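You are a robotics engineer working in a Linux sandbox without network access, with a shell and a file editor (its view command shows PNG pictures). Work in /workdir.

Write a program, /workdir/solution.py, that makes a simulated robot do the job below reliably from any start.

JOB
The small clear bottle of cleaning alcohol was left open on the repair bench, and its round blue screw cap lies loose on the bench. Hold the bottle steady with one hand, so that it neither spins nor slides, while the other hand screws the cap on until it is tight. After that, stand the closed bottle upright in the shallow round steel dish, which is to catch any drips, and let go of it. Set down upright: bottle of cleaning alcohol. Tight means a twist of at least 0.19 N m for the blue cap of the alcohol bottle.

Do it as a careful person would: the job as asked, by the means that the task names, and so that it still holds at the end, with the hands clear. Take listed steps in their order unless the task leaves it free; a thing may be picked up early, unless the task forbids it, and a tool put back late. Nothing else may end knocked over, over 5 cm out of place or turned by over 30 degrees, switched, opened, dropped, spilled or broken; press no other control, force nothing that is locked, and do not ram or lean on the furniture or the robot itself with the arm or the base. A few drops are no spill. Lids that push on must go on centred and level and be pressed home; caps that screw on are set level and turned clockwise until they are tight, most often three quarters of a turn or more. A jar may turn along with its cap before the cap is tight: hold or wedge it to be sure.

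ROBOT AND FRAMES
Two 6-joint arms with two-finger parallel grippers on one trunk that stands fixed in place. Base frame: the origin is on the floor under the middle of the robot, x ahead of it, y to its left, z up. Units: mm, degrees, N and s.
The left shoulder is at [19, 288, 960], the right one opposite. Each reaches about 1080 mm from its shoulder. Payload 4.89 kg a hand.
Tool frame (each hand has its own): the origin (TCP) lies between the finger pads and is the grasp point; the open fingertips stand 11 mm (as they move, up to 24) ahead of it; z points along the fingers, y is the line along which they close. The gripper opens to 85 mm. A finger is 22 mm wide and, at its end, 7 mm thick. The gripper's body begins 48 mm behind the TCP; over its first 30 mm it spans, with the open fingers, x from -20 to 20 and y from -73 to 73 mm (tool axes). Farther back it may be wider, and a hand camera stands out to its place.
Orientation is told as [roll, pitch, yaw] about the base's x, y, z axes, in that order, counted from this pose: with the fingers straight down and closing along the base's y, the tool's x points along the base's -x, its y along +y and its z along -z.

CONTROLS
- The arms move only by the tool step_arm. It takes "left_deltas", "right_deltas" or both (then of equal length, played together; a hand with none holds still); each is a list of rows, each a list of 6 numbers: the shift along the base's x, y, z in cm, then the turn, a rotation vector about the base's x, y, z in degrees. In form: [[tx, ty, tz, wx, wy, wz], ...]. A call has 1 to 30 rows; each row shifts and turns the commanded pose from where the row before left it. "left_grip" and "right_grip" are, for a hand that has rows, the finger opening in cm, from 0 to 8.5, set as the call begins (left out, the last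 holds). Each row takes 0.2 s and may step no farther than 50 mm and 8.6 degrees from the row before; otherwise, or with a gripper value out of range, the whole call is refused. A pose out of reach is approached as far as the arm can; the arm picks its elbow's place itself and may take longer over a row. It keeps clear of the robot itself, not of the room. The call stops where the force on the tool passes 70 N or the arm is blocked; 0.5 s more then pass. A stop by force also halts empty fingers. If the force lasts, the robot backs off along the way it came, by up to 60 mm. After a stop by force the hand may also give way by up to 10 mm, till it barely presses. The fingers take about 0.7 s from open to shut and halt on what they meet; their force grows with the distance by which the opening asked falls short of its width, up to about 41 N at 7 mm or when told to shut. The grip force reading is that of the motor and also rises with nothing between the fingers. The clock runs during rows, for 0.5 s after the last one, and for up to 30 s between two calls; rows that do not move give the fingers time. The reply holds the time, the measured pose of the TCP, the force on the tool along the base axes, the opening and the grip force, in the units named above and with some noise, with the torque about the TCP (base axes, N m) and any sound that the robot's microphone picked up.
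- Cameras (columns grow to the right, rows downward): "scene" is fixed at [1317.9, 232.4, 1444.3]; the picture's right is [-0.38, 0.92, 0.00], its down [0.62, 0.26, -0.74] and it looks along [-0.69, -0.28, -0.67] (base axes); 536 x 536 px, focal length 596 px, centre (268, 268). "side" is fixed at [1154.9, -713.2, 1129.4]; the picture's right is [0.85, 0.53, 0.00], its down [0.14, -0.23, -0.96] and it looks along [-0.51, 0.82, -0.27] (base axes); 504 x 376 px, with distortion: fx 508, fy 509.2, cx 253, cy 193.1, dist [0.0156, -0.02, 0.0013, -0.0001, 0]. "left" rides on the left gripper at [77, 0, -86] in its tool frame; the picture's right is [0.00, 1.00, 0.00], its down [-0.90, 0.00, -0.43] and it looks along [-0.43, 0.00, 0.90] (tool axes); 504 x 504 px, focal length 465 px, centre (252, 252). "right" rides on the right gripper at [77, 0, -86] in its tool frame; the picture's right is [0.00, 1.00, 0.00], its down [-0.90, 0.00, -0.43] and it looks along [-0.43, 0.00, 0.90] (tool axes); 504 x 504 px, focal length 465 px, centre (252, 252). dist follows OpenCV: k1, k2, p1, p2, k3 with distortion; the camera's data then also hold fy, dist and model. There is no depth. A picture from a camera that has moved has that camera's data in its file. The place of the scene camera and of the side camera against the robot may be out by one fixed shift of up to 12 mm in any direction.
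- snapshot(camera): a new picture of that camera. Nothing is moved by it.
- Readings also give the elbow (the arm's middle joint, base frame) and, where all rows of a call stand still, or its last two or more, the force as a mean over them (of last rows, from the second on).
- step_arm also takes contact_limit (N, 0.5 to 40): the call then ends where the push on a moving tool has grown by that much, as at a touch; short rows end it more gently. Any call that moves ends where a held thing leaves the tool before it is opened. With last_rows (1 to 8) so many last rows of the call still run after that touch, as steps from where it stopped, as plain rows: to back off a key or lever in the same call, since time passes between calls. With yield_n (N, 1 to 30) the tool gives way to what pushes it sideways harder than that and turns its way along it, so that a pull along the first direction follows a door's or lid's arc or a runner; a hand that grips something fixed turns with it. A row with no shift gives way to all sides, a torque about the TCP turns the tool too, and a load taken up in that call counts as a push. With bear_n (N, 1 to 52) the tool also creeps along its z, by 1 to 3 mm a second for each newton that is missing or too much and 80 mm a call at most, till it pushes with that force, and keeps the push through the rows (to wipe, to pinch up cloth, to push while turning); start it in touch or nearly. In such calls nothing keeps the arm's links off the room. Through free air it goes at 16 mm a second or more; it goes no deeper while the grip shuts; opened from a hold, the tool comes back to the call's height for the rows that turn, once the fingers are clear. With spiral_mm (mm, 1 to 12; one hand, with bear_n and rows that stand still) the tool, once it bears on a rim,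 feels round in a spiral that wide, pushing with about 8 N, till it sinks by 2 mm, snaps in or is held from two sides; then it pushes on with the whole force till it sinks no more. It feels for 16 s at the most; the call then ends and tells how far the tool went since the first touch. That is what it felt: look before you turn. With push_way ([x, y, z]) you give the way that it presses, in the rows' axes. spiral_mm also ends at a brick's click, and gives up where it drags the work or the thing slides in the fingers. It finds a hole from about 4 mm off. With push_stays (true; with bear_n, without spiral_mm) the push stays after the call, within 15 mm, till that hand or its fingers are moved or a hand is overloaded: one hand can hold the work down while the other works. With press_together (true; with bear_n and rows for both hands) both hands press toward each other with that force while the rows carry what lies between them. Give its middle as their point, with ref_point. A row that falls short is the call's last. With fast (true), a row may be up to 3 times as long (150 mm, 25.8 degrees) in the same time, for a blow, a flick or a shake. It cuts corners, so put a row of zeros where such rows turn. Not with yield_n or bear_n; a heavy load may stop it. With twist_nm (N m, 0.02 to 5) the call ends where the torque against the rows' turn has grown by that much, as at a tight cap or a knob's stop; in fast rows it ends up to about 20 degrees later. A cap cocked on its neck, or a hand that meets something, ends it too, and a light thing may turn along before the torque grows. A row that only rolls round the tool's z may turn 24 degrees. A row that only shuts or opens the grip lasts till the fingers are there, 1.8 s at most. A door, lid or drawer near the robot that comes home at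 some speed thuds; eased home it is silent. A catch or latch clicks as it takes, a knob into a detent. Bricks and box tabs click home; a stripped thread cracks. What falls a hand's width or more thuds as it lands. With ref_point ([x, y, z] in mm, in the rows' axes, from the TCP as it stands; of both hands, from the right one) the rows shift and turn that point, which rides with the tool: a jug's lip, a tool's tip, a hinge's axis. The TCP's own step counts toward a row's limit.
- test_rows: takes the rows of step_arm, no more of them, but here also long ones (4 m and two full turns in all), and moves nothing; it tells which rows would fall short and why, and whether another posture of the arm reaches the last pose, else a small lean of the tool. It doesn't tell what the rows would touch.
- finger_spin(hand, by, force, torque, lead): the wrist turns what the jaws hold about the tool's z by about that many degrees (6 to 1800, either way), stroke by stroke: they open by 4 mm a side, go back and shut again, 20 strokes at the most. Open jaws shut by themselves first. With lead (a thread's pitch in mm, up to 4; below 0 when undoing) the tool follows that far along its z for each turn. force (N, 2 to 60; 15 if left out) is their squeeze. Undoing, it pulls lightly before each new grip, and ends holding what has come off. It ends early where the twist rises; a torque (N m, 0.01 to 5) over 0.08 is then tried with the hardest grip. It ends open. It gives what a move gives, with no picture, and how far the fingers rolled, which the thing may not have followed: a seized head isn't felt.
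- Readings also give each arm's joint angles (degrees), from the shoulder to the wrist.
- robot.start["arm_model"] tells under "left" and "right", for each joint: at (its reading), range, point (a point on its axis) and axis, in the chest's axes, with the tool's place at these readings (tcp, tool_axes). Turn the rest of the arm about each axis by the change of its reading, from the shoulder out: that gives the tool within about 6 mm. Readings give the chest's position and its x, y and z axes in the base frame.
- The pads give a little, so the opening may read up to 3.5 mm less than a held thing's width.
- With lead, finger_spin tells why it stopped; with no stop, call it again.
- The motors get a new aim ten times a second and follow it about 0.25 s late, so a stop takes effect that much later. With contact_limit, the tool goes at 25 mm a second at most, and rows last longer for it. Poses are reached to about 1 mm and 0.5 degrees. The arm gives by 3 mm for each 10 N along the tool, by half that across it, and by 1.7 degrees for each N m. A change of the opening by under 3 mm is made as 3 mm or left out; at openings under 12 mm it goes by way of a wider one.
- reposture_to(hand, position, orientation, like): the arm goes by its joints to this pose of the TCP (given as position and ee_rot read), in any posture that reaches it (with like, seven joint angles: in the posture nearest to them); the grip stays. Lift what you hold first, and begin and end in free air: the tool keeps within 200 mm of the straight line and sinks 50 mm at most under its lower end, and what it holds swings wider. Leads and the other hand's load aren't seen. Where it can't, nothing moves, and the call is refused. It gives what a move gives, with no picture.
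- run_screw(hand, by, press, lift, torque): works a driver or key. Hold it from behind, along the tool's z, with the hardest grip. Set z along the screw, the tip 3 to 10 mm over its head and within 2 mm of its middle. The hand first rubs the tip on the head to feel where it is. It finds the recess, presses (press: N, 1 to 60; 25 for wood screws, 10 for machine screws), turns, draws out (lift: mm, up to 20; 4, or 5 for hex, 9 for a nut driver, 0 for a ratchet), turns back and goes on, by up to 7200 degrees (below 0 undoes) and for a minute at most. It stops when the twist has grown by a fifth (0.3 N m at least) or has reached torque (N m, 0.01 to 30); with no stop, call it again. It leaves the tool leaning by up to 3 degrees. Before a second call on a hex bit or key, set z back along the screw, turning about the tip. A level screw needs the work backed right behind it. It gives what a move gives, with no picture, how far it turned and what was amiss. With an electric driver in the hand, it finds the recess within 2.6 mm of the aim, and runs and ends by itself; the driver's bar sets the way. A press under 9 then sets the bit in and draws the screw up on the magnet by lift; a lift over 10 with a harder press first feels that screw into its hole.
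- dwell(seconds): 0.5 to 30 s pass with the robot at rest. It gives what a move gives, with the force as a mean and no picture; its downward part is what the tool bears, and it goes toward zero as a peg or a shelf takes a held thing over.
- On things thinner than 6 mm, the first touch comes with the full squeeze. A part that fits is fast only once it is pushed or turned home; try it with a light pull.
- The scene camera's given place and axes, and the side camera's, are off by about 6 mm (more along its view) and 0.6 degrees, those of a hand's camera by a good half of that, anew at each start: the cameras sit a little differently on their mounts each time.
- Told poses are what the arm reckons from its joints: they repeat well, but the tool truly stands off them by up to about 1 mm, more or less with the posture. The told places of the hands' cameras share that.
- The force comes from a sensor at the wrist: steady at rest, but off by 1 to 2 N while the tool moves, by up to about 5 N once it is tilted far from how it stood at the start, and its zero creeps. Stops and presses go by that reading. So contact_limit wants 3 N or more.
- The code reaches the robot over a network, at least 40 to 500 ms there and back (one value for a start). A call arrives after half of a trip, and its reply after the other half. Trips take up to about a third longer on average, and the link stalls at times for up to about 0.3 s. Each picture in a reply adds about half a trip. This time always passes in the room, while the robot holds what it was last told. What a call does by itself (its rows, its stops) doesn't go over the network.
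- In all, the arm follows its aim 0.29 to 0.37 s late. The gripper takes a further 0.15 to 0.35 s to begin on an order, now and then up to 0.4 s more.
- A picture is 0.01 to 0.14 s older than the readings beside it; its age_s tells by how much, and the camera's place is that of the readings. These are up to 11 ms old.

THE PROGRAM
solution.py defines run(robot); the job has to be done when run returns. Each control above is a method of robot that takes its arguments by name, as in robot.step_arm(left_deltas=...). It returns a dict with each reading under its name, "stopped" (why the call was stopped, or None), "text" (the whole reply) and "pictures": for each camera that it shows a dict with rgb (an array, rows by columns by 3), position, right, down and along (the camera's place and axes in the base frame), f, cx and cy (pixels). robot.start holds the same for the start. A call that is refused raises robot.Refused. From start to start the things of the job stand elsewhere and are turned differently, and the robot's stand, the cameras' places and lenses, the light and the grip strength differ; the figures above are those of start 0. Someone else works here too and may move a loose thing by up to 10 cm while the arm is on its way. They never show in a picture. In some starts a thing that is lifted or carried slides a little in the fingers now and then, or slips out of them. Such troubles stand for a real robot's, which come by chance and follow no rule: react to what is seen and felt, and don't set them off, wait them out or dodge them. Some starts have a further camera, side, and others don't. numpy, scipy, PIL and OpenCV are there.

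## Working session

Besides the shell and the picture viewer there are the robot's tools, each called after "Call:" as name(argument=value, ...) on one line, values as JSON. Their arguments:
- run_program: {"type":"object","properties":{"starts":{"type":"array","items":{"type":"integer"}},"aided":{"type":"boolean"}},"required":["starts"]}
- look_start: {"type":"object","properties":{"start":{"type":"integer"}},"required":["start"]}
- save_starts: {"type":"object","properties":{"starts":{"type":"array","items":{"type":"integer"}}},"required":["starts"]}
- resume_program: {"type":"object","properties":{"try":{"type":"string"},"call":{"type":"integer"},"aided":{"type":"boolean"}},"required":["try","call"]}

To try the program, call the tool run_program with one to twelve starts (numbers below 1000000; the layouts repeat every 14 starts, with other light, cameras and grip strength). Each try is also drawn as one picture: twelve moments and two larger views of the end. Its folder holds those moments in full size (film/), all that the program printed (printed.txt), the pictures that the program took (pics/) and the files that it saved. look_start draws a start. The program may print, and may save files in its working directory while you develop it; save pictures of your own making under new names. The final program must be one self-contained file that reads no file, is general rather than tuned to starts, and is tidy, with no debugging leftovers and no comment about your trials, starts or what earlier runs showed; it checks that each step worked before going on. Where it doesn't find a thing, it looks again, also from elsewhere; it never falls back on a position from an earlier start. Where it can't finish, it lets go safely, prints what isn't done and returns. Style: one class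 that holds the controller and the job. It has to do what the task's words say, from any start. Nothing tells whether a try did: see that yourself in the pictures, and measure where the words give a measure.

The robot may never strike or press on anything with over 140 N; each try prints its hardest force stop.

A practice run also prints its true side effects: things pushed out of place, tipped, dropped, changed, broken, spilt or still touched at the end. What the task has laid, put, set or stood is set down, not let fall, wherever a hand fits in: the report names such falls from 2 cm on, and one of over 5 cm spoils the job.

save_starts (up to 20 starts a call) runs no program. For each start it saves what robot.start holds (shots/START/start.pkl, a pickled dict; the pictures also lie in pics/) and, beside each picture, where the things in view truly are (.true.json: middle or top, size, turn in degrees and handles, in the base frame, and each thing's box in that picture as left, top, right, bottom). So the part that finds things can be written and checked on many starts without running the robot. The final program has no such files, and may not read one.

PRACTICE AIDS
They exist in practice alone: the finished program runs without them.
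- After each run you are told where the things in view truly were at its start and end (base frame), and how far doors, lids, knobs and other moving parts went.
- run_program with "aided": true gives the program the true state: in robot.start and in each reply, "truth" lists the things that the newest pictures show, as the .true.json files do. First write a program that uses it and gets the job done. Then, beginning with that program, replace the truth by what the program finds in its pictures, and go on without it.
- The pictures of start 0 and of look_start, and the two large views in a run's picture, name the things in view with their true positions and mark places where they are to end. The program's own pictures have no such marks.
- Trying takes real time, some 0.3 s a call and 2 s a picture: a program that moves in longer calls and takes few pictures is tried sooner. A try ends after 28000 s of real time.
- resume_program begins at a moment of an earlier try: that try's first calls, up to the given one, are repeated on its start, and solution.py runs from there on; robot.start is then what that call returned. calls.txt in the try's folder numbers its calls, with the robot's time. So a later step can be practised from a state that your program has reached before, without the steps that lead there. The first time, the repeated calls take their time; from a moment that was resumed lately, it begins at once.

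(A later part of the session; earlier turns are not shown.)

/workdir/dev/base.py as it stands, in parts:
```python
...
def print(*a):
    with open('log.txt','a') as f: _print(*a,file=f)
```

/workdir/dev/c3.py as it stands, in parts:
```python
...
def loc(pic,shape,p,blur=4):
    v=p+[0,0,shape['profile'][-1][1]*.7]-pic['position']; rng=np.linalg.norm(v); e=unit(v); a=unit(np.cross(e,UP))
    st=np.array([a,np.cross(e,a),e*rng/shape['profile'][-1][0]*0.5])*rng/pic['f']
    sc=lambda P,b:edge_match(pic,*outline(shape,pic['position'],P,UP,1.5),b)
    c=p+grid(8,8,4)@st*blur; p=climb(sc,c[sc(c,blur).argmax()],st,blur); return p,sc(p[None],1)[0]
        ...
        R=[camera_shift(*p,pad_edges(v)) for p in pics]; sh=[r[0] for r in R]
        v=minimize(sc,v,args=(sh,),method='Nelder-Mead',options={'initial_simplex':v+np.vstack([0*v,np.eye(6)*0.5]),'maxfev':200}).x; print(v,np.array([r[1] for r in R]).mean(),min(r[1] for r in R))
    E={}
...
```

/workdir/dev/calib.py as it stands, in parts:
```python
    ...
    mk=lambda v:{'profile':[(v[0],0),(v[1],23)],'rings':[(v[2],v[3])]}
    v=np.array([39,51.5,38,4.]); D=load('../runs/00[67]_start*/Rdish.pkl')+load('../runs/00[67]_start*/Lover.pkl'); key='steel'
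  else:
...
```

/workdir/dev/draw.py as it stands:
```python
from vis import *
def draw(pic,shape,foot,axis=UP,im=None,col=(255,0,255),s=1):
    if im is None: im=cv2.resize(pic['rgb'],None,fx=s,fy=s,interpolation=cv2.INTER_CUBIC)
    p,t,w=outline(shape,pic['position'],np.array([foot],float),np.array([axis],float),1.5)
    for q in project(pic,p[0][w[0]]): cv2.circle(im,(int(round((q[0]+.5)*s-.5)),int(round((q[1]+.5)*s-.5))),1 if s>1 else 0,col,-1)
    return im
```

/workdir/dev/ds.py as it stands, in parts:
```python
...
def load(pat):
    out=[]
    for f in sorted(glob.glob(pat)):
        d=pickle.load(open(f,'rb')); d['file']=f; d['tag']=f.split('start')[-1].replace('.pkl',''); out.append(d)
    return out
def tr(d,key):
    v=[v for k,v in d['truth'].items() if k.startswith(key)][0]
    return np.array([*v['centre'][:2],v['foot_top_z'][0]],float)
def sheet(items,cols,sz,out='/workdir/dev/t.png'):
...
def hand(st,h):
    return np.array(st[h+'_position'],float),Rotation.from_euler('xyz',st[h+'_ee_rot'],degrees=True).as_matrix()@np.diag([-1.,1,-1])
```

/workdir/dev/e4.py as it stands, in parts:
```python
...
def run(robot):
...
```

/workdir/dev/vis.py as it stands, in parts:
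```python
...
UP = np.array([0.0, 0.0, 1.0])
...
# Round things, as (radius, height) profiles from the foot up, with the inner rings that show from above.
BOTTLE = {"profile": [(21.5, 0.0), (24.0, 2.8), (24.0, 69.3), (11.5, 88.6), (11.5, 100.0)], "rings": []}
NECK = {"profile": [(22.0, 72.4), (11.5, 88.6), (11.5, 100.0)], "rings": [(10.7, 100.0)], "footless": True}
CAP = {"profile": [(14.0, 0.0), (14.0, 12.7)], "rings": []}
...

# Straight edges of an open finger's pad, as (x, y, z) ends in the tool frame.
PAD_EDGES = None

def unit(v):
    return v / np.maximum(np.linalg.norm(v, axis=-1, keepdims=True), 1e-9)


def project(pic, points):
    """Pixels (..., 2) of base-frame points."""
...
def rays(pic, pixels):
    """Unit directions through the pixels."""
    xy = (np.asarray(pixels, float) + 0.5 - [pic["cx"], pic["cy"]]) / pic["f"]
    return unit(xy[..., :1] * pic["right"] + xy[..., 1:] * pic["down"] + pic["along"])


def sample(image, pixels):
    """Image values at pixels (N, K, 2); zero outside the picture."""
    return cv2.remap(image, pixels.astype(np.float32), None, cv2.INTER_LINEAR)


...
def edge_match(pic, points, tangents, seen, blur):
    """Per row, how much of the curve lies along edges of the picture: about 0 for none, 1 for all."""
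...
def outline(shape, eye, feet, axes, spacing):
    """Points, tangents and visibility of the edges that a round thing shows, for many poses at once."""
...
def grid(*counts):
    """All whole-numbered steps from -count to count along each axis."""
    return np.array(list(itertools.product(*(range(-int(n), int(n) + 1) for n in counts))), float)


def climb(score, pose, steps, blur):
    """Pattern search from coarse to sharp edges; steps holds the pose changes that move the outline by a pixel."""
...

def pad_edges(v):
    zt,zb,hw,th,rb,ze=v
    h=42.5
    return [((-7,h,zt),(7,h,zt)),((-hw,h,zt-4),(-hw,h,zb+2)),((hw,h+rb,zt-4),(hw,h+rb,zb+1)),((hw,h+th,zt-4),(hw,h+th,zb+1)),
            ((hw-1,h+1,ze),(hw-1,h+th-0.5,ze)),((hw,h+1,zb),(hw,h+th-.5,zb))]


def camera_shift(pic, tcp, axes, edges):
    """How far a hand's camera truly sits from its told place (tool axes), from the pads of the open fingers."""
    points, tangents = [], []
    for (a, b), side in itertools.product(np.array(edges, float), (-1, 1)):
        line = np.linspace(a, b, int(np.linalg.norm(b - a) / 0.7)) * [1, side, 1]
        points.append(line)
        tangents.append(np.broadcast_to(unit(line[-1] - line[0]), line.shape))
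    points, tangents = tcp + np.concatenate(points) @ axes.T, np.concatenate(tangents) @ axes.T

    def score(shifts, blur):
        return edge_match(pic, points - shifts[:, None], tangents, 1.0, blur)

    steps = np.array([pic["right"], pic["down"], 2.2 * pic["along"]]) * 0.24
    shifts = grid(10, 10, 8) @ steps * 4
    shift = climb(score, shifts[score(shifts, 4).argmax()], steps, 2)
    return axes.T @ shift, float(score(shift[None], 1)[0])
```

```bash
cd /workdir/dev; python3 - <<'E'
s=open('vis.py').read()
a=s.index('def pad_edges'); b=s.index('def camera_shift')
s=s[:a]+s[b:]
s=s.replace("PAD_EDGES = None","""PAD_EDGES = [((-7.0, 42.5, 11.0), (7.0, 42.5, 11.0)), ((-11.0, 42.5, 7.0), (-11.0, 42.5, -12.0)),
             ((11.0, 43.9, 7.0), (11.0, 43.9, -12.0)), ((11.0, 48.9, 7.0), (11.0, 48.9, -10.0)),
             ((10.0, 43.5, 8.9), (10.0, 48.4, 8.9))]""")
s=s.replace("def camera_shift(pic, tcp, axes, edges)","def camera_shift(pic, tcp, axes)").replace("np.array(edges, float)","np.array(PAD_EDGES)")
open('vis.py','w').write(s)
E
cat >> ds.py <<'E'
_SH={}
def shift_for(run,h):
    import vis
    if (run,h) not in _SH:
        s=int(run.split('start')[-1])
        if h=='left': d=load(run+'/Lover.pkl')[0]; pic,st=d['pic'],d['state']
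        else: st=pickle.load(open(f'/workdir/shots/{s}/start.pkl','rb')); pic=st['pictures']['right']
        _SH[run,h]=vis.camera_shift(pic,*hand(st,h))
    return _SH[run,h]
def loadc(pat):
    out=load(pat)
    for d in out:
        h={'L':'left','R':'right'}.get(os.path.basename(d['file'])[0])
        if h: d['pic']['position']=d['pic']['position']+hand(d['state'],h)[1]@shift_for(os.path.dirname(d['file']),h)[0]
    return out
E
cat > c4.py <<'E'
from c3 import *
from draw import draw
S=(0,4,5,6,7,8,9,10,12,13)
D=[];P=[]
for s in S:
    t=loadc(f'../runs/007_start{s}/Ltight.pkl')[0]; p,q=loc(t['pic'],CAP,tr(t,'blue'))
    d=loadc(f'../runs/007_start{s}/Lgrip.pkl')[0]; D.append(d); P.append(p+hand(d['state'],'left')[0]-hand(t['state'],'left')[0]-[0,0,89.5])
print([round(v[1],2) for v in _SH.values()] if (_SH:=__import__('ds')._SH) else 0)
mk=lambda v:{'profile':[(v[0],72.4),(v[1],v[2]),(v[1],100.)],'rings':[(v[3],100.)],'footless':True}
v=np.array([22,11.8,88.6,10.9,0.])
for bl in (2,1,1):
    f=lambda v:-np.mean([edge_match(d['pic'],*outline(mk(v),d['pic']['position'],(p+[0,0,v[4]])[None],UP,1),bl)[0] for d,p in zip(D,P)])
    r=minimize(f,v,method='Nelder-Mead',options={'initial_simplex':v+np.vstack([0*v,np.eye(5)*0.3]),'maxfev':300}); v=r.x; print(v,r.fun)
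it=[]
for d,p in zip(D,P):
    q,sc=loc(d['pic'],mk(v),p); A=hand(d['state'],'left')[1]; e=q-p; u=unit(A[:,2]*[1,1,0]); print(d['tag'],np.array([e@u,e@A[:,1],e[2],sc]))
    if d['tag'][:2] in('8/','10','9/'):
        a,b=project(d['pic'],q+[0,0,93]).astype(int); it.append((d['tag'],draw(d['pic'],mk(v),q,s=2)[(b-110)*2:(b+110)*2,(a-110)*2:(a+110)*2]))
sheet(it,3,440)
D=loadc('../runs/00[67]_start*/Rdish.pkl')+loadc('../runs/00[67]_start*/Lover.pkl')+loadc('../runs/00[67]_start*/La0.pkl')
mk=lambda v:{'profile':[(39,0),(v[0],v[1])],'rings':[(v[2],v[3])],'footless':True}
v=np.array([51.5,23,38,3.])
for bl in (2,1):
    f=lambda v:-np.mean([edge_match(d['pic'],*outline(mk(v),d['pic']['position'],tr(d,'steel')[None],UP,2),bl)[0] for d in D])
    r=minimize(f,v,method='Nelder-Mead',options={'initial_simplex':v+np.vstack([0*v,np.eye(4)*0.7]),'maxfev':200}); v=r.x; print(v,r.fun)
E
time python3 c4.py
```

```text
[0.85, 0.88, 0.87, 0.85, 0.83, 0.87, 0.82, 0.86, 0.72, 0.88]
[22.13 12.07 88.62 10.78  0.11] -0.5967422157629938
[22.26 12.01 88.44 10.9   0.15] -0.6285208452251018
[22.26 12.01 88.44 10.9   0.15] -0.6285208452251018
0/Lgrip [-0.32 -0.29  0.36  0.77]
4/Lgrip [0.2  0.11 0.   0.76]
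5/Lgrip [-0.04  0.21  0.23  0.71]
6/Lgrip [-0.01  0.04  0.16  0.76]
7/Lgrip [0.18 0.2  0.04 0.74]
8/Lgrip [-0.17 -0.16  0.18  0.65]
9/Lgrip [0.66 0.3  0.07 0.75]
10/Lgrip [ 3.08  0.19 -1.36  0.49]
12/Lgrip [ 0.15 -0.03  0.13  0.74]
13/Lgrip [-0.15 -0.1   0.13  0.76]
[52.39 21.11 38.19  0.1 ] -0.495821344045843
[52.23 21.52 38.9  -0.27] -0.42166802535978914
real	0m21.503s
user	0m20.521s
sys	0m1.303s
```

View /workdir/dev/t.png

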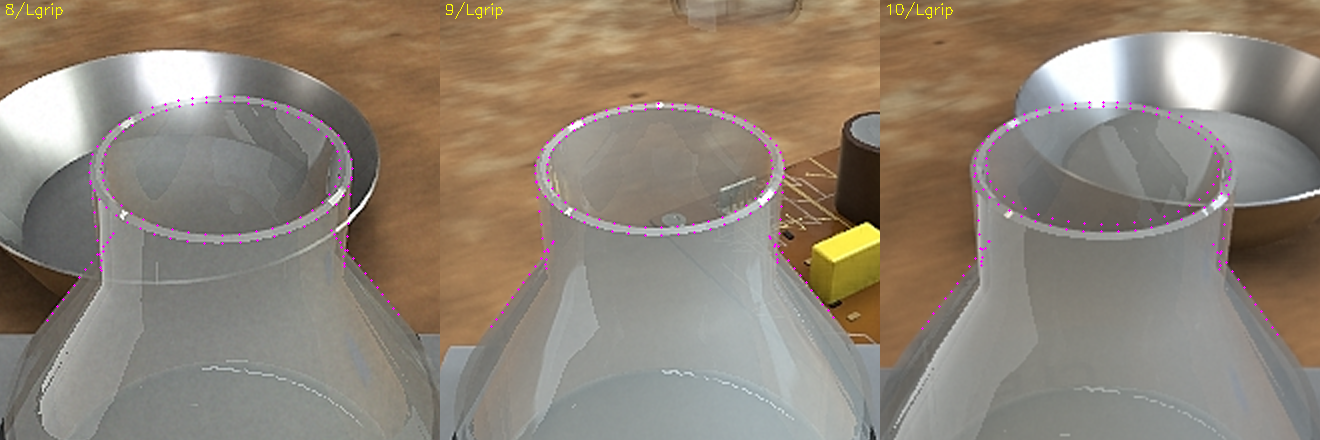

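```bash
cd /workdir/dev; python3 - <<'E'
s=open('vis.py').read()
a=s.index('BOTTLE = '); b=s.index('# Straight edges')
s=s[:a]+'''BOTTLE = {"profile": [(21.5, 0.0), (24.0, 2.8), (24.0, 69.3), (12.0, 88.5), (12.0, 100.0)], "rings": []}
NECK = {"profile": [(22.2, 72.4), (12.0, 88.5), (12.0, 100.0)], "rings": [(10.9, 100.0)], "footless": True}
CLOSED_TOP = {"profile": [(24.0, 62.0), (24.0, 69.3), (12.0, 88.5), (12.0, 89.4), (14.0, 89.5), (14.0, 102.2)],
              "rings": [], "footless": True}
CAP = {"profile": [(14.0, 0.0), (14.0, 12.7)], "rings": []}
DISH = {"profile": [(39.5, 0.0), (52.2, 21.5)], "rings": [(38.5, 0.5)], "footless": True}

'''+s[b:]
s+='''

def extent(shape):
    """Height of a shape's middle, and its largest distance from that middle."""
    r, z = np.array(shape["profile"]).T
    middle = (z[0] + z[-1]) / 2
    return middle, float(np.hypot(r, z - middle).max())


def distinct_best(poses, scores, apart, count):
    """The best poses, none closer to a better one than apart."""
    chosen = []
    for i in np.argsort(-scores)[:400]:
        if all(np.linalg.norm(poses[i] - other) > apart for other in chosen):
            chosen.append(poses[i])
        if len(chosen) == count:
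            break
    return chosen


def locate(pic, shape, foot, across, depth, lean_way=None):
    """Fits a round thing whose foot is within across (sideways) and depth (along the view) of foot.

    With lean_way, its axis may lean in that level direction. Returns foot, axis and match.
    """
    middle, size = extent(shape)
    view = foot + middle * UP - pic["position"]
    distance = np.linalg.norm(view)
    pixel = distance / pic["f"]
    sideways = unit(np.cross(view, pic["down"]))
    steps = np.zeros((4, 4))
    steps[:3, :3] = np.array([sideways, np.cross(unit(view), sideways), view / size]) * pixel
    steps[3, 3] = 1.5 * pixel / size
    steps, lean_way = (steps[:3], 0.0) if lean_way is None else (steps, lean_way)

    def place(poses):
        axes = unit(UP + poses[:, 3:] * lean_way)
        return poses[:, :3] - middle * axes, axes

    def score(poses, blur):
        spacing = max(size / 14, 1.2 * blur * pixel)
        return edge_match(pic, *outline(shape, pic["position"], *place(poses), spacing), blur)

    reach = np.array([across, across, depth * size / distance]) / pixel
    blur = 2
    while np.prod(2 * reach / (1.3 * blur) + 1) > 6000:
        blur *= 2
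    cells = grid(*np.round(reach / (1.3 * blur)))
    poses = np.r_[foot + middle * UP, 0.0] + cells @ steps[:3] * 1.3 * blur
    seeds = distinct_best(cells, score(poses, blur), 1.9, 4)
    fits = np.array([climb(score, poses[len(poses) // 2] + seed @ steps[:3] * 1.3 * blur, steps, blur) for seed in seeds])
    scores = score(fits, 1)
    feet, axes = place(fits)
    best = scores.argmax()
    return feet[best], axes[best], float(scores[best])


def colour_masks(pic):
    """Where the picture is cap blue, and where it is grey like steel or clear plastic."""
    if "masks" not in pic:
        r, g, b = cv2.split(cv2.GaussianBlur(pic["rgb"].astype(np.float32), (0, 0), 1.0) + 4.0)
        blue = (b > 1.3 * g) & (b > 1.55 * r)
        grey = (r < 1.5 * b) & ~blue & (g > 35)
        pic["masks"] = blue.astype(np.float32), grey.astype(np.float32)
    return pic["masks"]


def share_inside(pic, mask, shape, foot, axis=UP, scale=(0.2, 0.5, 0.8)):
    """Share of a mask on scaled copies of a thing's outline."""
    points, _, seen = outline(shape, pic["position"], foot[None], axis, 4.0)
    centre = foot + extent(shape)[0] * axis
    copies = centre + (points[seen] - centre) * np.array(scale)[:, None, None]
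    return float(sample(mask, project(pic, copies)).mean())


def in_work_area(points):
    return (points[..., 0] > 300) & (np.linalg.norm(points[..., :2], axis=-1) < 1200)


def find_grey(pic, shape, bench):
    """Searches the whole picture for a grey round thing standing on the bench. Returns (match, foot), best first."""
    middle, size = extent(shape)
    grey = colour_masks(pic)[1]
    pixels = np.argwhere(cv2.blur(grey, (9, 9))[::3, ::3] > 0.4)[:, ::-1] * 3
    ways = rays(pic, pixels)
    ways = ways[ways[:, 2] < -0.15]
    feet = pic["position"] + ways * (bench + middle - pic["position"][2]) / ways[:, 2:] - middle * UP
    feet = feet[in_work_area(feet)]
    if not len(feet):
        return []
    scores = np.concatenate([edge_match(pic, *outline(shape, pic["position"], part, UP, size / 6), 2)
                             for part in np.array_split(feet, 1 + len(feet) // 4000)])
    found = []
    for guess in distinct_best(feet, scores, 30.0, 3):
        distance = np.linalg.norm(guess - pic["position"])
        foot, _, fit = locate(pic, shape, guess, 0.006 * distance, 0.02 * distance)
        view = foot + middle * UP - pic["position"]
        slide = (bench - foot[2]) / view[2]
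        if abs(slide) < 0.08 and share_inside(pic, grey, shape, foot) > 0.55:
            found.append((fit, foot + slide * view))
    return sorted(found, key=lambda item: -item[0])


def find_caps(pic):
    """Searches the whole picture for the blue cap, whose size gives its distance. Returns (match, foot), best first."""
    blue = colour_masks(pic)[0]
    middle, _ = extent(CAP)
    _, _, boxes, centres = cv2.connectedComponentsWithStats(cv2.morphologyEx(blue, cv2.MORPH_OPEN, np.ones((3, 3))).astype(np.uint8))
    found = []
    for (_, _, width, height, area), centre in zip(boxes[1:], centres[1:]):
        if area < 60 or area < 0.55 * width * height or max(width, height) > 1.8 * min(width, height):
            continue
        way = rays(pic, centre)
        distance = pic["f"] * np.sqrt(690.0 / area / (way @ pic["along"]) ** 3)
        foot, _, fit = locate(pic, CAP, pic["position"] + distance * way - middle * UP, 3.0, 0.2 * distance)
        if (in_work_area(foot) and share_inside(pic, blue, CAP, foot) > 0.8
                and share_inside(pic, blue, CAP, foot, scale=(1.6, 1.9)) < 0.35):
            found.append((fit, foot))
    return sorted(found, key=lambda item: -item[0])
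'''
open('vis.py','w').write(s)
E
cat > t1.py <<'E'
from ds import *
from vis import *
import json,time,sys
items=[]
for s in range(20):
    st=pickle.load(open(f'../shots/{s}/start.pkl','rb')); T={}
    for f in glob.glob(f'../shots/{s}/pics/*.true.json'):
        for o in json.load(open(f))['things']: T[o['name']]=o
    for c,p in st['pictures'].items(): items.append((c,f'{s}',p,{'truth':T}))
for n in ('Lover','La0','Lb0','Rdish','Rabove0','Rhigh'):
    for d in loadc(f'../runs/00[67]_start*/{n}.pkl'): items.append((n,d['tag'].split('/')[0],d['pic'],d))
key=sys.argv[1]; R={}; t0=time.time()
for kind,tag,p,d in items:
    if key=='bottle' and kind in('Rabove0',): continue
    t=tr(d,key)
    F=find_caps(p) if key=='blue' else find_grey(p,BOTTLE if key=='bottle' else DISH,760)
    def ok(f):
        if key=='blue' and kind in('scene','side','left','right'): v=unit(t-p['position']); e=f-t; return np.linalg.norm(e-v*(e@v))<35
        return np.linalg.norm(f-t)<(60 if kind in('scene','side') else 25)
    good=[(q,f) for q,f in F if ok(f)]; bad=[q for q,f in F if not ok(f)]
    u=project(p,t+[0,0,50 if key=='bottle' else 10]); vis_=(u>15).all() and u[0]<p['rgb'].shape[1]-15 and u[1]<p['rgb'].shape[0]-15
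    R.setdefault(kind,[]).append((tag,good[0][0] if good else (0 if vis_ else -1),np.linalg.norm(good[0][1]-t) if good else 0,max(bad,default=0)))
print(key,'time/pic',(time.time()-t0)/len(items))
for k,r in R.items():
    g=[x for x in r if x[1]>0]
    print(f"{k:8s} found {len(g)} lowest",sorted([(round(x[1],2),x[0]) for x in g])[:3],'missed',[x[0] for x in r if x[1]==0],'err med/max',np.round([np.median([x[2] for x in g] or [0]),max([x[2] for x in g] or [0])],1),'false',sorted([(round(x[3],2),x[0]) for x in r])[::-1][:2])
E
(python3 t1.py blue; python3 t1.py steel) > o1.txt 2>&1 & python3 t1.py bottle; wait; cat o1.txt
```

```text
bottle time/pic 0.3245068223048479
scene    found 20 lowest [(0.53, '2'), (0.56, '17'), (0.57, '14')] missed [] err med/max [11.9 25.3] false [(0.58, '3'), (0.4, '19')]
right    found 2 lowest [(0.45, '16'), (0.79, '0')] missed ['2', '11'] err med/max [10.2 10.7] false [(0.41, '4'), (0.4, '11')]
left     found 7 lowest [(0.34, '1'), (0.36, '10'), (0.36, '12')] missed ['0', '16', '17'] err med/max [ 5.6 11.3] false [(0.39, '9'), (0.39, '0')]
side     found 20 lowest [(0.61, '8'), (0.63, '6'), (0.65, '2')] missed [] err med/max [17.4 40.7] false [(0.51, '15'), (0.5, '12')]
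Lover    found 13 lowest [(0.64, '0'), (0.64, '11'), (0.66, '4')] missed [] err med/max [1.8 4.8] false [(0.4, '4'), (0.35, '12')]
La0      found 13 lowest [(0.62, '11'), (0.63, '8'), (0.7, '10')] missed [] err med/max [1.6 3.9] false [(0.46, '9'), (0.34, '10')]
Lb0      found 13 lowest [(0.69, '11'), (0.69, '8'), (0.71, '13')] missed [] err med/max [1.  2.6] false [(0.34, '8'), (0.29, '9')]
Rdish    found 10 lowest [(0.35, '2'), (0.36, '6'), (0.37, '7')] missed [] err med/max [2.  5.5] false [(0.38, '6'), (0.37, '4')]
Rhigh    found 11 lowest [(0.36, '8'), (0.56, '5'), (0.59, '0')] missed [] err med/max [1.5 4.1] false [(0.35, '8'), (0.34, '5')]
blue time/pic 0.05970606284263807
scene    found 19 lowest [(0.86, '9'), (0.87, '15'), (0.88, '18')] missed ['0'] err med/max [15.7 44.7] false [(0.08, '18'), (0, '9')]
right    found 14 lowest [(0.89, '0'), (0.89, '11'), (0.9, '1')] missed [] err med/max [ 5.1 18.1] false [(0, '9'), (0, '8')]
left     found 1 lowest [(0.89, '16')] missed [] err med/max [21. 21.] false [(0, '9'), (0, '8')]
side     found 16 lowest [(0.75, '10'), (0.8, '11'), (0.82, '12')] missed ['2', '6', '8', '9'] err med/max [37.6 75.1] false [(0, '9'), (0, '8')]
Lover    found 12 lowest [(0.89, '11'), (0.89, '12'), (0.89, '2')] missed ['4'] err med/max [ 8.6 16.8] false [(0.39, '13'), (0, '9')]
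La0      found 0 lowest [] missed [] err med/max [0. 0.] false [(0.37, '0'), (0, '9')]
Lb0      found 0 lowest [] missed [] err med/max [0. 0.] false [(0.46, '0'), (0, '9')]
Rdish    found 7 lowest [(0.65, '13'), (0.85, '12'), (0.86, '11')] missed [] err med/max [ 4.4 13.3] false [(0.47, '10'), (0, '9')]
Rabove0  found 12 lowest [(0.84, '9'), (0.85, '0'), (0.85, '10')] missed [] err med/max [11.5 16.6] false [(0.45, '10'), (0, '9')]
Rhigh    found 13 lowest [(0.9, '11'), (0.9, '12'), (0.9, '3')] missed [] err med/max [1.9 4. ] false [(0, '9'), (0, '8')]
steel time/pic 0.35672497749328613
scene    found 20 lowest [(0.48, '16'), (0.65, '5'), (0.73, '13')] missed [] err med/max [11.2 23.2] false [(0.35, '0'), (0.34, '8')]
right    found 3 lowest [(0.22, '5'), (0.29, '10'), (0.48, '3')] missed ['7', '15', '17'] err med/max [4.2 7. ] false [(0.2, '1'), (0.19, '6')]
left     found 6 lowest [(0.19, '3'), (0.2, '12'), (0.26, '5')] missed [] err med/max [ 7.5 19.4] false [(0.28, '16'), (0.17, '6')]
side     found 15 lowest [(0.64, '14'), (0.65, '2'), (0.66, '19')] missed ['0', '4', '10', '12', '18'] err med/max [11.5 21.6] false [(0.44, '7'), (0, '9')]
Lover    found 13 lowest [(0.57, '11'), (0.64, '10'), (0.68, '8')] missed [] err med/max [3.1 7.2] false [(0.38, '2'), (0.35, '4')]
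La0      found 13 lowest [(0.56, '2'), (0.57, '8'), (0.58, '9')] missed [] err med/max [2.6 9.2] false [(0.36, '9'), (0.35, '13')]
Lb0      found 9 lowest [(0.45, '11'), (0.46, '10'), (0.57, '12')] missed ['8'] err med/max [2.3 7.1] false [(0.39, '7'), (0.39, '2')]
Rdish    found 12 lowest [(0.57, '9'), (0.65, '2'), (0.73, '7')] missed [] err med/max [2.8 7.4] false [(0.25, '5'), (0.23, '10')]
Rabove0  found 12 lowest [(0.4, '9'), (0.41, '5'), (0.47, '2')] missed [] err med/max [3.1 8.8] false [(0.3, '6'), (0.27, '7')]
Rhigh    found 11 lowest [(0.17, '9'), (0.2, '2'), (0.21, '3')] missed ['0'] err med/max [ 3.7 20. ] false [(0.2, '4'), (0.2, '2')]
```

```bash
cd /workdir; ls dev runs; cat dev/vis.py
```

```text
dev:
base.py
c2.py
c3.py
c4.py
calib.py
draw.py
ds.py
e1.py
e2.py
e3.py
e4.py
kin.py
m_left0.png
m_left1.png
m_right0.png
m_right1.png
m_scene0.png
m_scene1.png
m_side0.png
m_side1.png
mont.py
o1.txt
sheet.py
t.png
t1.py
vis.py

runs:
002_start1
003_start1
004_start1
005_start1
006_start2
007_start0
007_start10
007_start11
007_start12
007_start13
007_start3
007_start4
007_start5
007_start6
007_start7
007_start8
007_start9
import itertools

import cv2
import numpy as np
from scipy.spatial.transform import Rotation

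UP = np.array([0.0, 0.0, 1.0])
FINGERS_DOWN = np.diag([-1.0, 1.0, -1.0])

# Round things, as (radius, height) profiles from the foot up, with the inner rings that show from above.
BOTTLE = {"profile": [(21.5, 0.0), (24.0, 2.8), (24.0, 69.3), (12.0, 88.5), (12.0, 100.0)], "rings": []}
NECK = {"profile": [(22.2, 72.4), (12.0, 88.5), (12.0, 100.0)], "rings": [(10.9, 100.0)], "footless": True}
CLOSED_TOP = {"profile": [(24.0, 62.0), (24.0, 69.3), (12.0, 88.5), (12.0, 89.4), (14.0, 89.5), (14.0, 102.2)],
              "rings": [], "footless": True}
CAP = {"profile": [(14.0, 0.0), (14.0, 12.7)], "rings": []}
DISH = {"profile": [(39.5, 0.0), (52.2, 21.5)], "rings": [(38.5, 0.5)], "footless": True}

# Straight edges of an open finger's pad, as (x, y, z) ends in the tool frame.
PAD_EDGES = [((-7.0, 42.5, 11.0), (7.0, 42.5, 11.0)), ((-11.0, 42.5, 7.0), (-11.0, 42.5, -12.0)),
             ((11.0, 43.9, 7.0), (11.0, 43.9, -12.0)), ((11.0, 48.9, 7.0), (11.0, 48.9, -10.0)),
             ((10.0, 43.5, 8.9), (10.0, 48.4, 8.9))]


def unit(v):
    return v / np.maximum(np.linalg.norm(v, axis=-1, keepdims=True), 1e-9)


def project(pic, points):
    """Pixels (..., 2) of base-frame points."""
    d = (points - pic["position"]) @ np.array([pic["right"], pic["down"], pic["along"]]).T
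    xy = d[..., :2] / np.maximum(d[..., 2:], 1.0)
    if "dist" in pic:
        r2 = np.minimum((xy ** 2).sum(-1, keepdims=True), 1.0)
        xy = xy * (1 + pic["dist"][0] * r2 + pic["dist"][1] * r2 ** 2)
    return xy * [pic["f"], pic.get("fy", pic["f"])] + [pic["cx"] - 0.5, pic["cy"] - 0.5]


def rays(pic, pixels):
    """Unit directions through the pixels."""
    xy = (np.asarray(pixels, float) + 0.5 - [pic["cx"], pic["cy"]]) / pic["f"]
    return unit(xy[..., :1] * pic["right"] + xy[..., 1:] * pic["down"] + pic["along"])


def sample(image, pixels):
    """Image values at pixels (N, K, 2); zero outside the picture."""
    return cv2.remap(image, pixels.astype(np.float32), None, cv2.INTER_LINEAR)


def edge_field(pic, blur):
    """Edge directions as doubled angles, scaled to about 1 on a clear edge of any contrast."""
    key = ("edges", blur)
    if key not in pic:
        rgb = pic["rgb"].astype(np.float32)
        r, g, b = cv2.split(rgb * (110.0 / max(float(np.percentile(rgb.mean(2), 60)), 40.0)))
        planes = cv2.GaussianBlur(np.dstack([(r + g + b) / 3, r - b, g - (r + b) / 2]), (0, 0), blur)
        gx, gy = (cv2.Scharr(planes, -1, *d) * float(np.hypot(blur, 1.0) / 32) for d in ((1, 0), (0, 1)))
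        field = np.dstack([(gx * gx - gy * gy).sum(2), (2 * gx * gy).sum(2)])
        energy = np.linalg.norm(field, axis=2)
        near = cv2.dilate(energy, np.ones((2 * int(1.5 * blur + 1) + 1,) * 2, np.uint8))
        pic[key] = field / (np.sqrt(energy * near) + 9.0)[..., None]
    return pic[key]


def edge_match(pic, points, tangents, seen, blur):
    """Per row, how much of the curve lies along edges of the picture: about 0 for none, 1 for all."""
    pixels = project(pic, points)
    du, dv = np.moveaxis(project(pic, points + 0.1 * tangents) - pixels, -1, 0)
    length = np.hypot(du, dv) + 1e-9
    field = sample(edge_field(pic, blur), pixels)
    fit = (field[..., 0] * (dv * dv - du * du) - field[..., 1] * 2 * du * dv) / length
    return (fit * seen).sum(1) / ((length * seen).sum(1) + 1e-9)


def outline(shape, eye, feet, axes, spacing):
    """Points, tangents and visibility of the edges that a round thing shows, for many poses at once."""
    axes = np.broadcast_to(axes, feet.shape)
    to_eye = eye - feet
    height = (to_eye * axes).sum(1, keepdims=True)
    across = to_eye - height * axes
    away = np.maximum(np.linalg.norm(across, axis=1, keepdims=True), 1e-6)
    profile = shape["profile"]
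    parts = []
    facing = [np.where(height < profile[0][1], -2.0, 2.0)]
    for (r0, z0), (r1, z1) in zip(profile, profile[1:]):
        cos = (r0 + (r1 - r0) / (z1 - z0) * (height - z0)) / away
        facing.append(cos)
        count = int(np.hypot(r1 - r0, z1 - z0) / spacing)
        t = (np.arange(count) + 0.5) / max(count, 1)
        for side in (-1, 1):
            angle = side * np.arccos(np.clip(cos, -1, 1))
            parts.append((r0 + t * (r1 - r0), z0 + t * (z1 - z0), angle, r1 - r0, z1 - z0, 0.0, np.abs(cos) < 1))
    top_r, top_z = profile[-1]
    for i, (r, z) in list(enumerate(profile + shape["rings"]))[shape.get("footless", False):]:
        angle = np.linspace(0, 2 * np.pi, 4 * int(np.pi * r / spacing / 2 + 1), endpoint=False)
        cos = np.cos(angle)
        if i < len(profile) - 1:
            seen = (cos > facing[i]) != (cos > facing[i + 1])
        else:
            t = (top_z - z) / np.maximum(height - z, 1.0)
            seen = np.hypot(r * cos * (1 - t) + t * away, r * np.sin(angle) * (1 - t)) < top_r + 0.01
        parts.append((r, z, angle, 0.0, 0.0, 1.0, seen))
    columns = [np.concatenate(column, axis=1) for column in zip(*(np.broadcast_arrays(*p) for p in parts))]
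    r, z, angle, dr, dz, dt, seen = (column[:, columns[-1].any(0), None] for column in columns)
    e1, e3 = unit(across)[:, None], axes[:, None]
    e2 = np.cross(e3, e1)
    radial, around = np.cos(angle) * e1 + np.sin(angle) * e2, np.cos(angle) * e2 - np.sin(angle) * e1
    return feet[:, None] + r * radial + z * e3, unit(dr * radial + dz * e3 + dt * around), seen[..., 0]


def grid(*counts):
    """All whole-numbered steps from -count to count along each axis."""
    return np.array(list(itertools.product(*(range(-int(n), int(n) + 1) for n in counts))), float)


def climb(score, pose, steps, blur):
    """Pattern search from coarse to sharp edges; steps holds the pose changes that move the outline by a pixel."""
    moves = grid(*[1] * len(steps)) @ steps
    while True:
        for size in (0.7 * blur, 0.35 * blur) if blur > 1 else (0.5, 0.25, 0.12):
            for _ in range(10):
                best = int(score(pose + moves * size, blur).argmax())
                if best == len(moves) // 2:
                    break
                pose = pose + moves[best] * size
        if blur <= 1:
            return pose
        blur /= 2


def camera_shift(pic, tcp, axes):
    """How far a hand's camera truly sits from its told place (tool axes), from the pads of the open fingers."""
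    points, tangents = [], []
    for (a, b), side in itertools.product(np.array(PAD_EDGES), (-1, 1)):
        line = np.linspace(a, b, int(np.linalg.norm(b - a) / 0.7)) * [1, side, 1]
        points.append(line)
        tangents.append(np.broadcast_to(unit(line[-1] - line[0]), line.shape))
    points, tangents = tcp + np.concatenate(points) @ axes.T, np.concatenate(tangents) @ axes.T

    def score(shifts, blur):
        return edge_match(pic, points - shifts[:, None], tangents, 1.0, blur)

    steps = np.array([pic["right"], pic["down"], 2.2 * pic["along"]]) * 0.24
    shifts = grid(10, 10, 8) @ steps * 4
    shift = climb(score, shifts[score(shifts, 4).argmax()], steps, 2)
    return axes.T @ shift, float(score(shift[None], 1)[0])


def extent(shape):
    """Height of a shape's middle, and its largest distance from that middle."""
    r, z = np.array(shape["profile"]).T
    middle = (z[0] + z[-1]) / 2
    return middle, float(np.hypot(r, z - middle).max())


def distinct_best(poses, scores, apart, count):
    """The best poses, none closer to a better one than apart."""
    chosen = []
    for i in np.argsort(-scores)[:400]:
        if all(np.linalg.norm(poses[i] - other) > apart for other in chosen):
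            chosen.append(poses[i])
        if len(chosen) == count:
            break
    return chosen


def locate(pic, shape, foot, across, depth, lean_way=None):
    """Fits a round thing whose foot is within across (sideways) and depth (along the view) of foot.

    With lean_way, its axis may lean in that level direction. Returns foot, axis and match.
    """
    middle, size = extent(shape)
    view = foot + middle * UP - pic["position"]
    distance = np.linalg.norm(view)
    pixel = distance / pic["f"]
    sideways = unit(np.cross(view, pic["down"]))
    steps = np.zeros((4, 4))
    steps[:3, :3] = np.array([sideways, np.cross(unit(view), sideways), view / size]) * pixel
    steps[3, 3] = 1.5 * pixel / size
    steps, lean_way = (steps[:3], 0.0) if lean_way is None else (steps, lean_way)

    def place(poses):
        axes = unit(UP + poses[:, 3:] * lean_way)
        return poses[:, :3] - middle * axes, axes

    def score(poses, blur):
        spacing = max(size / 14, 1.2 * blur * pixel)
        return edge_match(pic, *outline(shape, pic["position"], *place(poses), spacing), blur)

    reach = np.array([across, across, depth * size / distance]) / pixel
    blur = 2
    while np.prod(2 * reach / (1.3 * blur) + 1) > 6000:
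        blur *= 2
    cells = grid(*np.round(reach / (1.3 * blur)))
    poses = np.r_[foot + middle * UP, 0.0] + cells @ steps[:3] * 1.3 * blur
    seeds = distinct_best(cells, score(poses, blur), 1.9, 4)
    fits = np.array([climb(score, poses[len(poses) // 2] + seed @ steps[:3] * 1.3 * blur, steps, blur) for seed in seeds])
    scores = score(fits, 1)
    feet, axes = place(fits)
    best = scores.argmax()
    return feet[best], axes[best], float(scores[best])


def colour_masks(pic):
    """Where the picture is cap blue, and where it is grey like steel or clear plastic."""
    if "masks" not in pic:
        r, g, b = cv2.split(cv2.GaussianBlur(pic["rgb"].astype(np.float32), (0, 0), 1.0) + 4.0)
        blue = (b > 1.3 * g) & (b > 1.55 * r)
        grey = (r < 1.5 * b) & ~blue & (g > 35)
        pic["masks"] = blue.astype(np.float32), grey.astype(np.float32)
    return pic["masks"]


def share_inside(pic, mask, shape, foot, axis=UP, scale=(0.2, 0.5, 0.8)):
    """Share of a mask on scaled copies of a thing's outline."""
    points, _, seen = outline(shape, pic["position"], foot[None], axis, 4.0)
    centre = foot + extent(shape)[0] * axis
    copies = centre + (points[seen] - centre) * np.array(scale)[:, None, None]
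    return float(sample(mask, project(pic, copies)).mean())


def in_work_area(points):
    return (points[..., 0] > 300) & (np.linalg.norm(points[..., :2], axis=-1) < 1200)


def find_grey(pic, shape, bench):
    """Searches the whole picture for a grey round thing standing on the bench. Returns (match, foot), best first."""
    middle, size = extent(shape)
    grey = colour_masks(pic)[1]
    pixels = np.argwhere(cv2.blur(grey, (9, 9))[::3, ::3] > 0.4)[:, ::-1] * 3
    ways = rays(pic, pixels)
    ways = ways[ways[:, 2] < -0.15]
    feet = pic["position"] + ways * (bench + middle - pic["position"][2]) / ways[:, 2:] - middle * UP
    feet = feet[in_work_area(feet)]
    if not len(feet):
        return []
    scores = np.concatenate([edge_match(pic, *outline(shape, pic["position"], part, UP, size / 6), 2)
                             for part in np.array_split(feet, 1 + len(feet) // 4000)])
    found = []
    for guess in distinct_best(feet, scores, 30.0, 3):
        distance = np.linalg.norm(guess - pic["position"])
        foot, _, fit = locate(pic, shape, guess, 0.006 * distance, 0.02 * distance)
        view = foot + middle * UP - pic["position"]
        slide = (bench - foot[2]) / view[2]
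        if abs(slide) < 0.08 and share_inside(pic, grey, shape, foot) > 0.55:
            found.append((fit, foot + slide * view))
    return sorted(found, key=lambda item: -item[0])


def find_caps(pic):
    """Searches the whole picture for the blue cap, whose size gives its distance. Returns (match, foot), best first."""
    blue = colour_masks(pic)[0]
    middle, _ = extent(CAP)
    _, _, boxes, centres = cv2.connectedComponentsWithStats(cv2.morphologyEx(blue, cv2.MORPH_OPEN, np.ones((3, 3))).astype(np.uint8))
    found = []
    for (_, _, width, height, area), centre in zip(boxes[1:], centres[1:]):
        if area < 60 or area < 0.55 * width * height or max(width, height) > 1.8 * min(width, height):
            continue
        way = rays(pic, centre)
        distance = pic["f"] * np.sqrt(690.0 / area / (way @ pic["along"]) ** 3)
        foot, _, fit = locate(pic, CAP, pic["position"] + distance * way - middle * UP, 3.0, 0.2 * distance)
        if (in_work_area(foot) and share_inside(pic, blue, CAP, foot) > 0.8
                and share_inside(pic, blue, CAP, foot, scale=(1.6, 1.9)) < 0.35):
            found.append((fit, foot))
    return sorted(found, key=lambda item: -item[0])
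```

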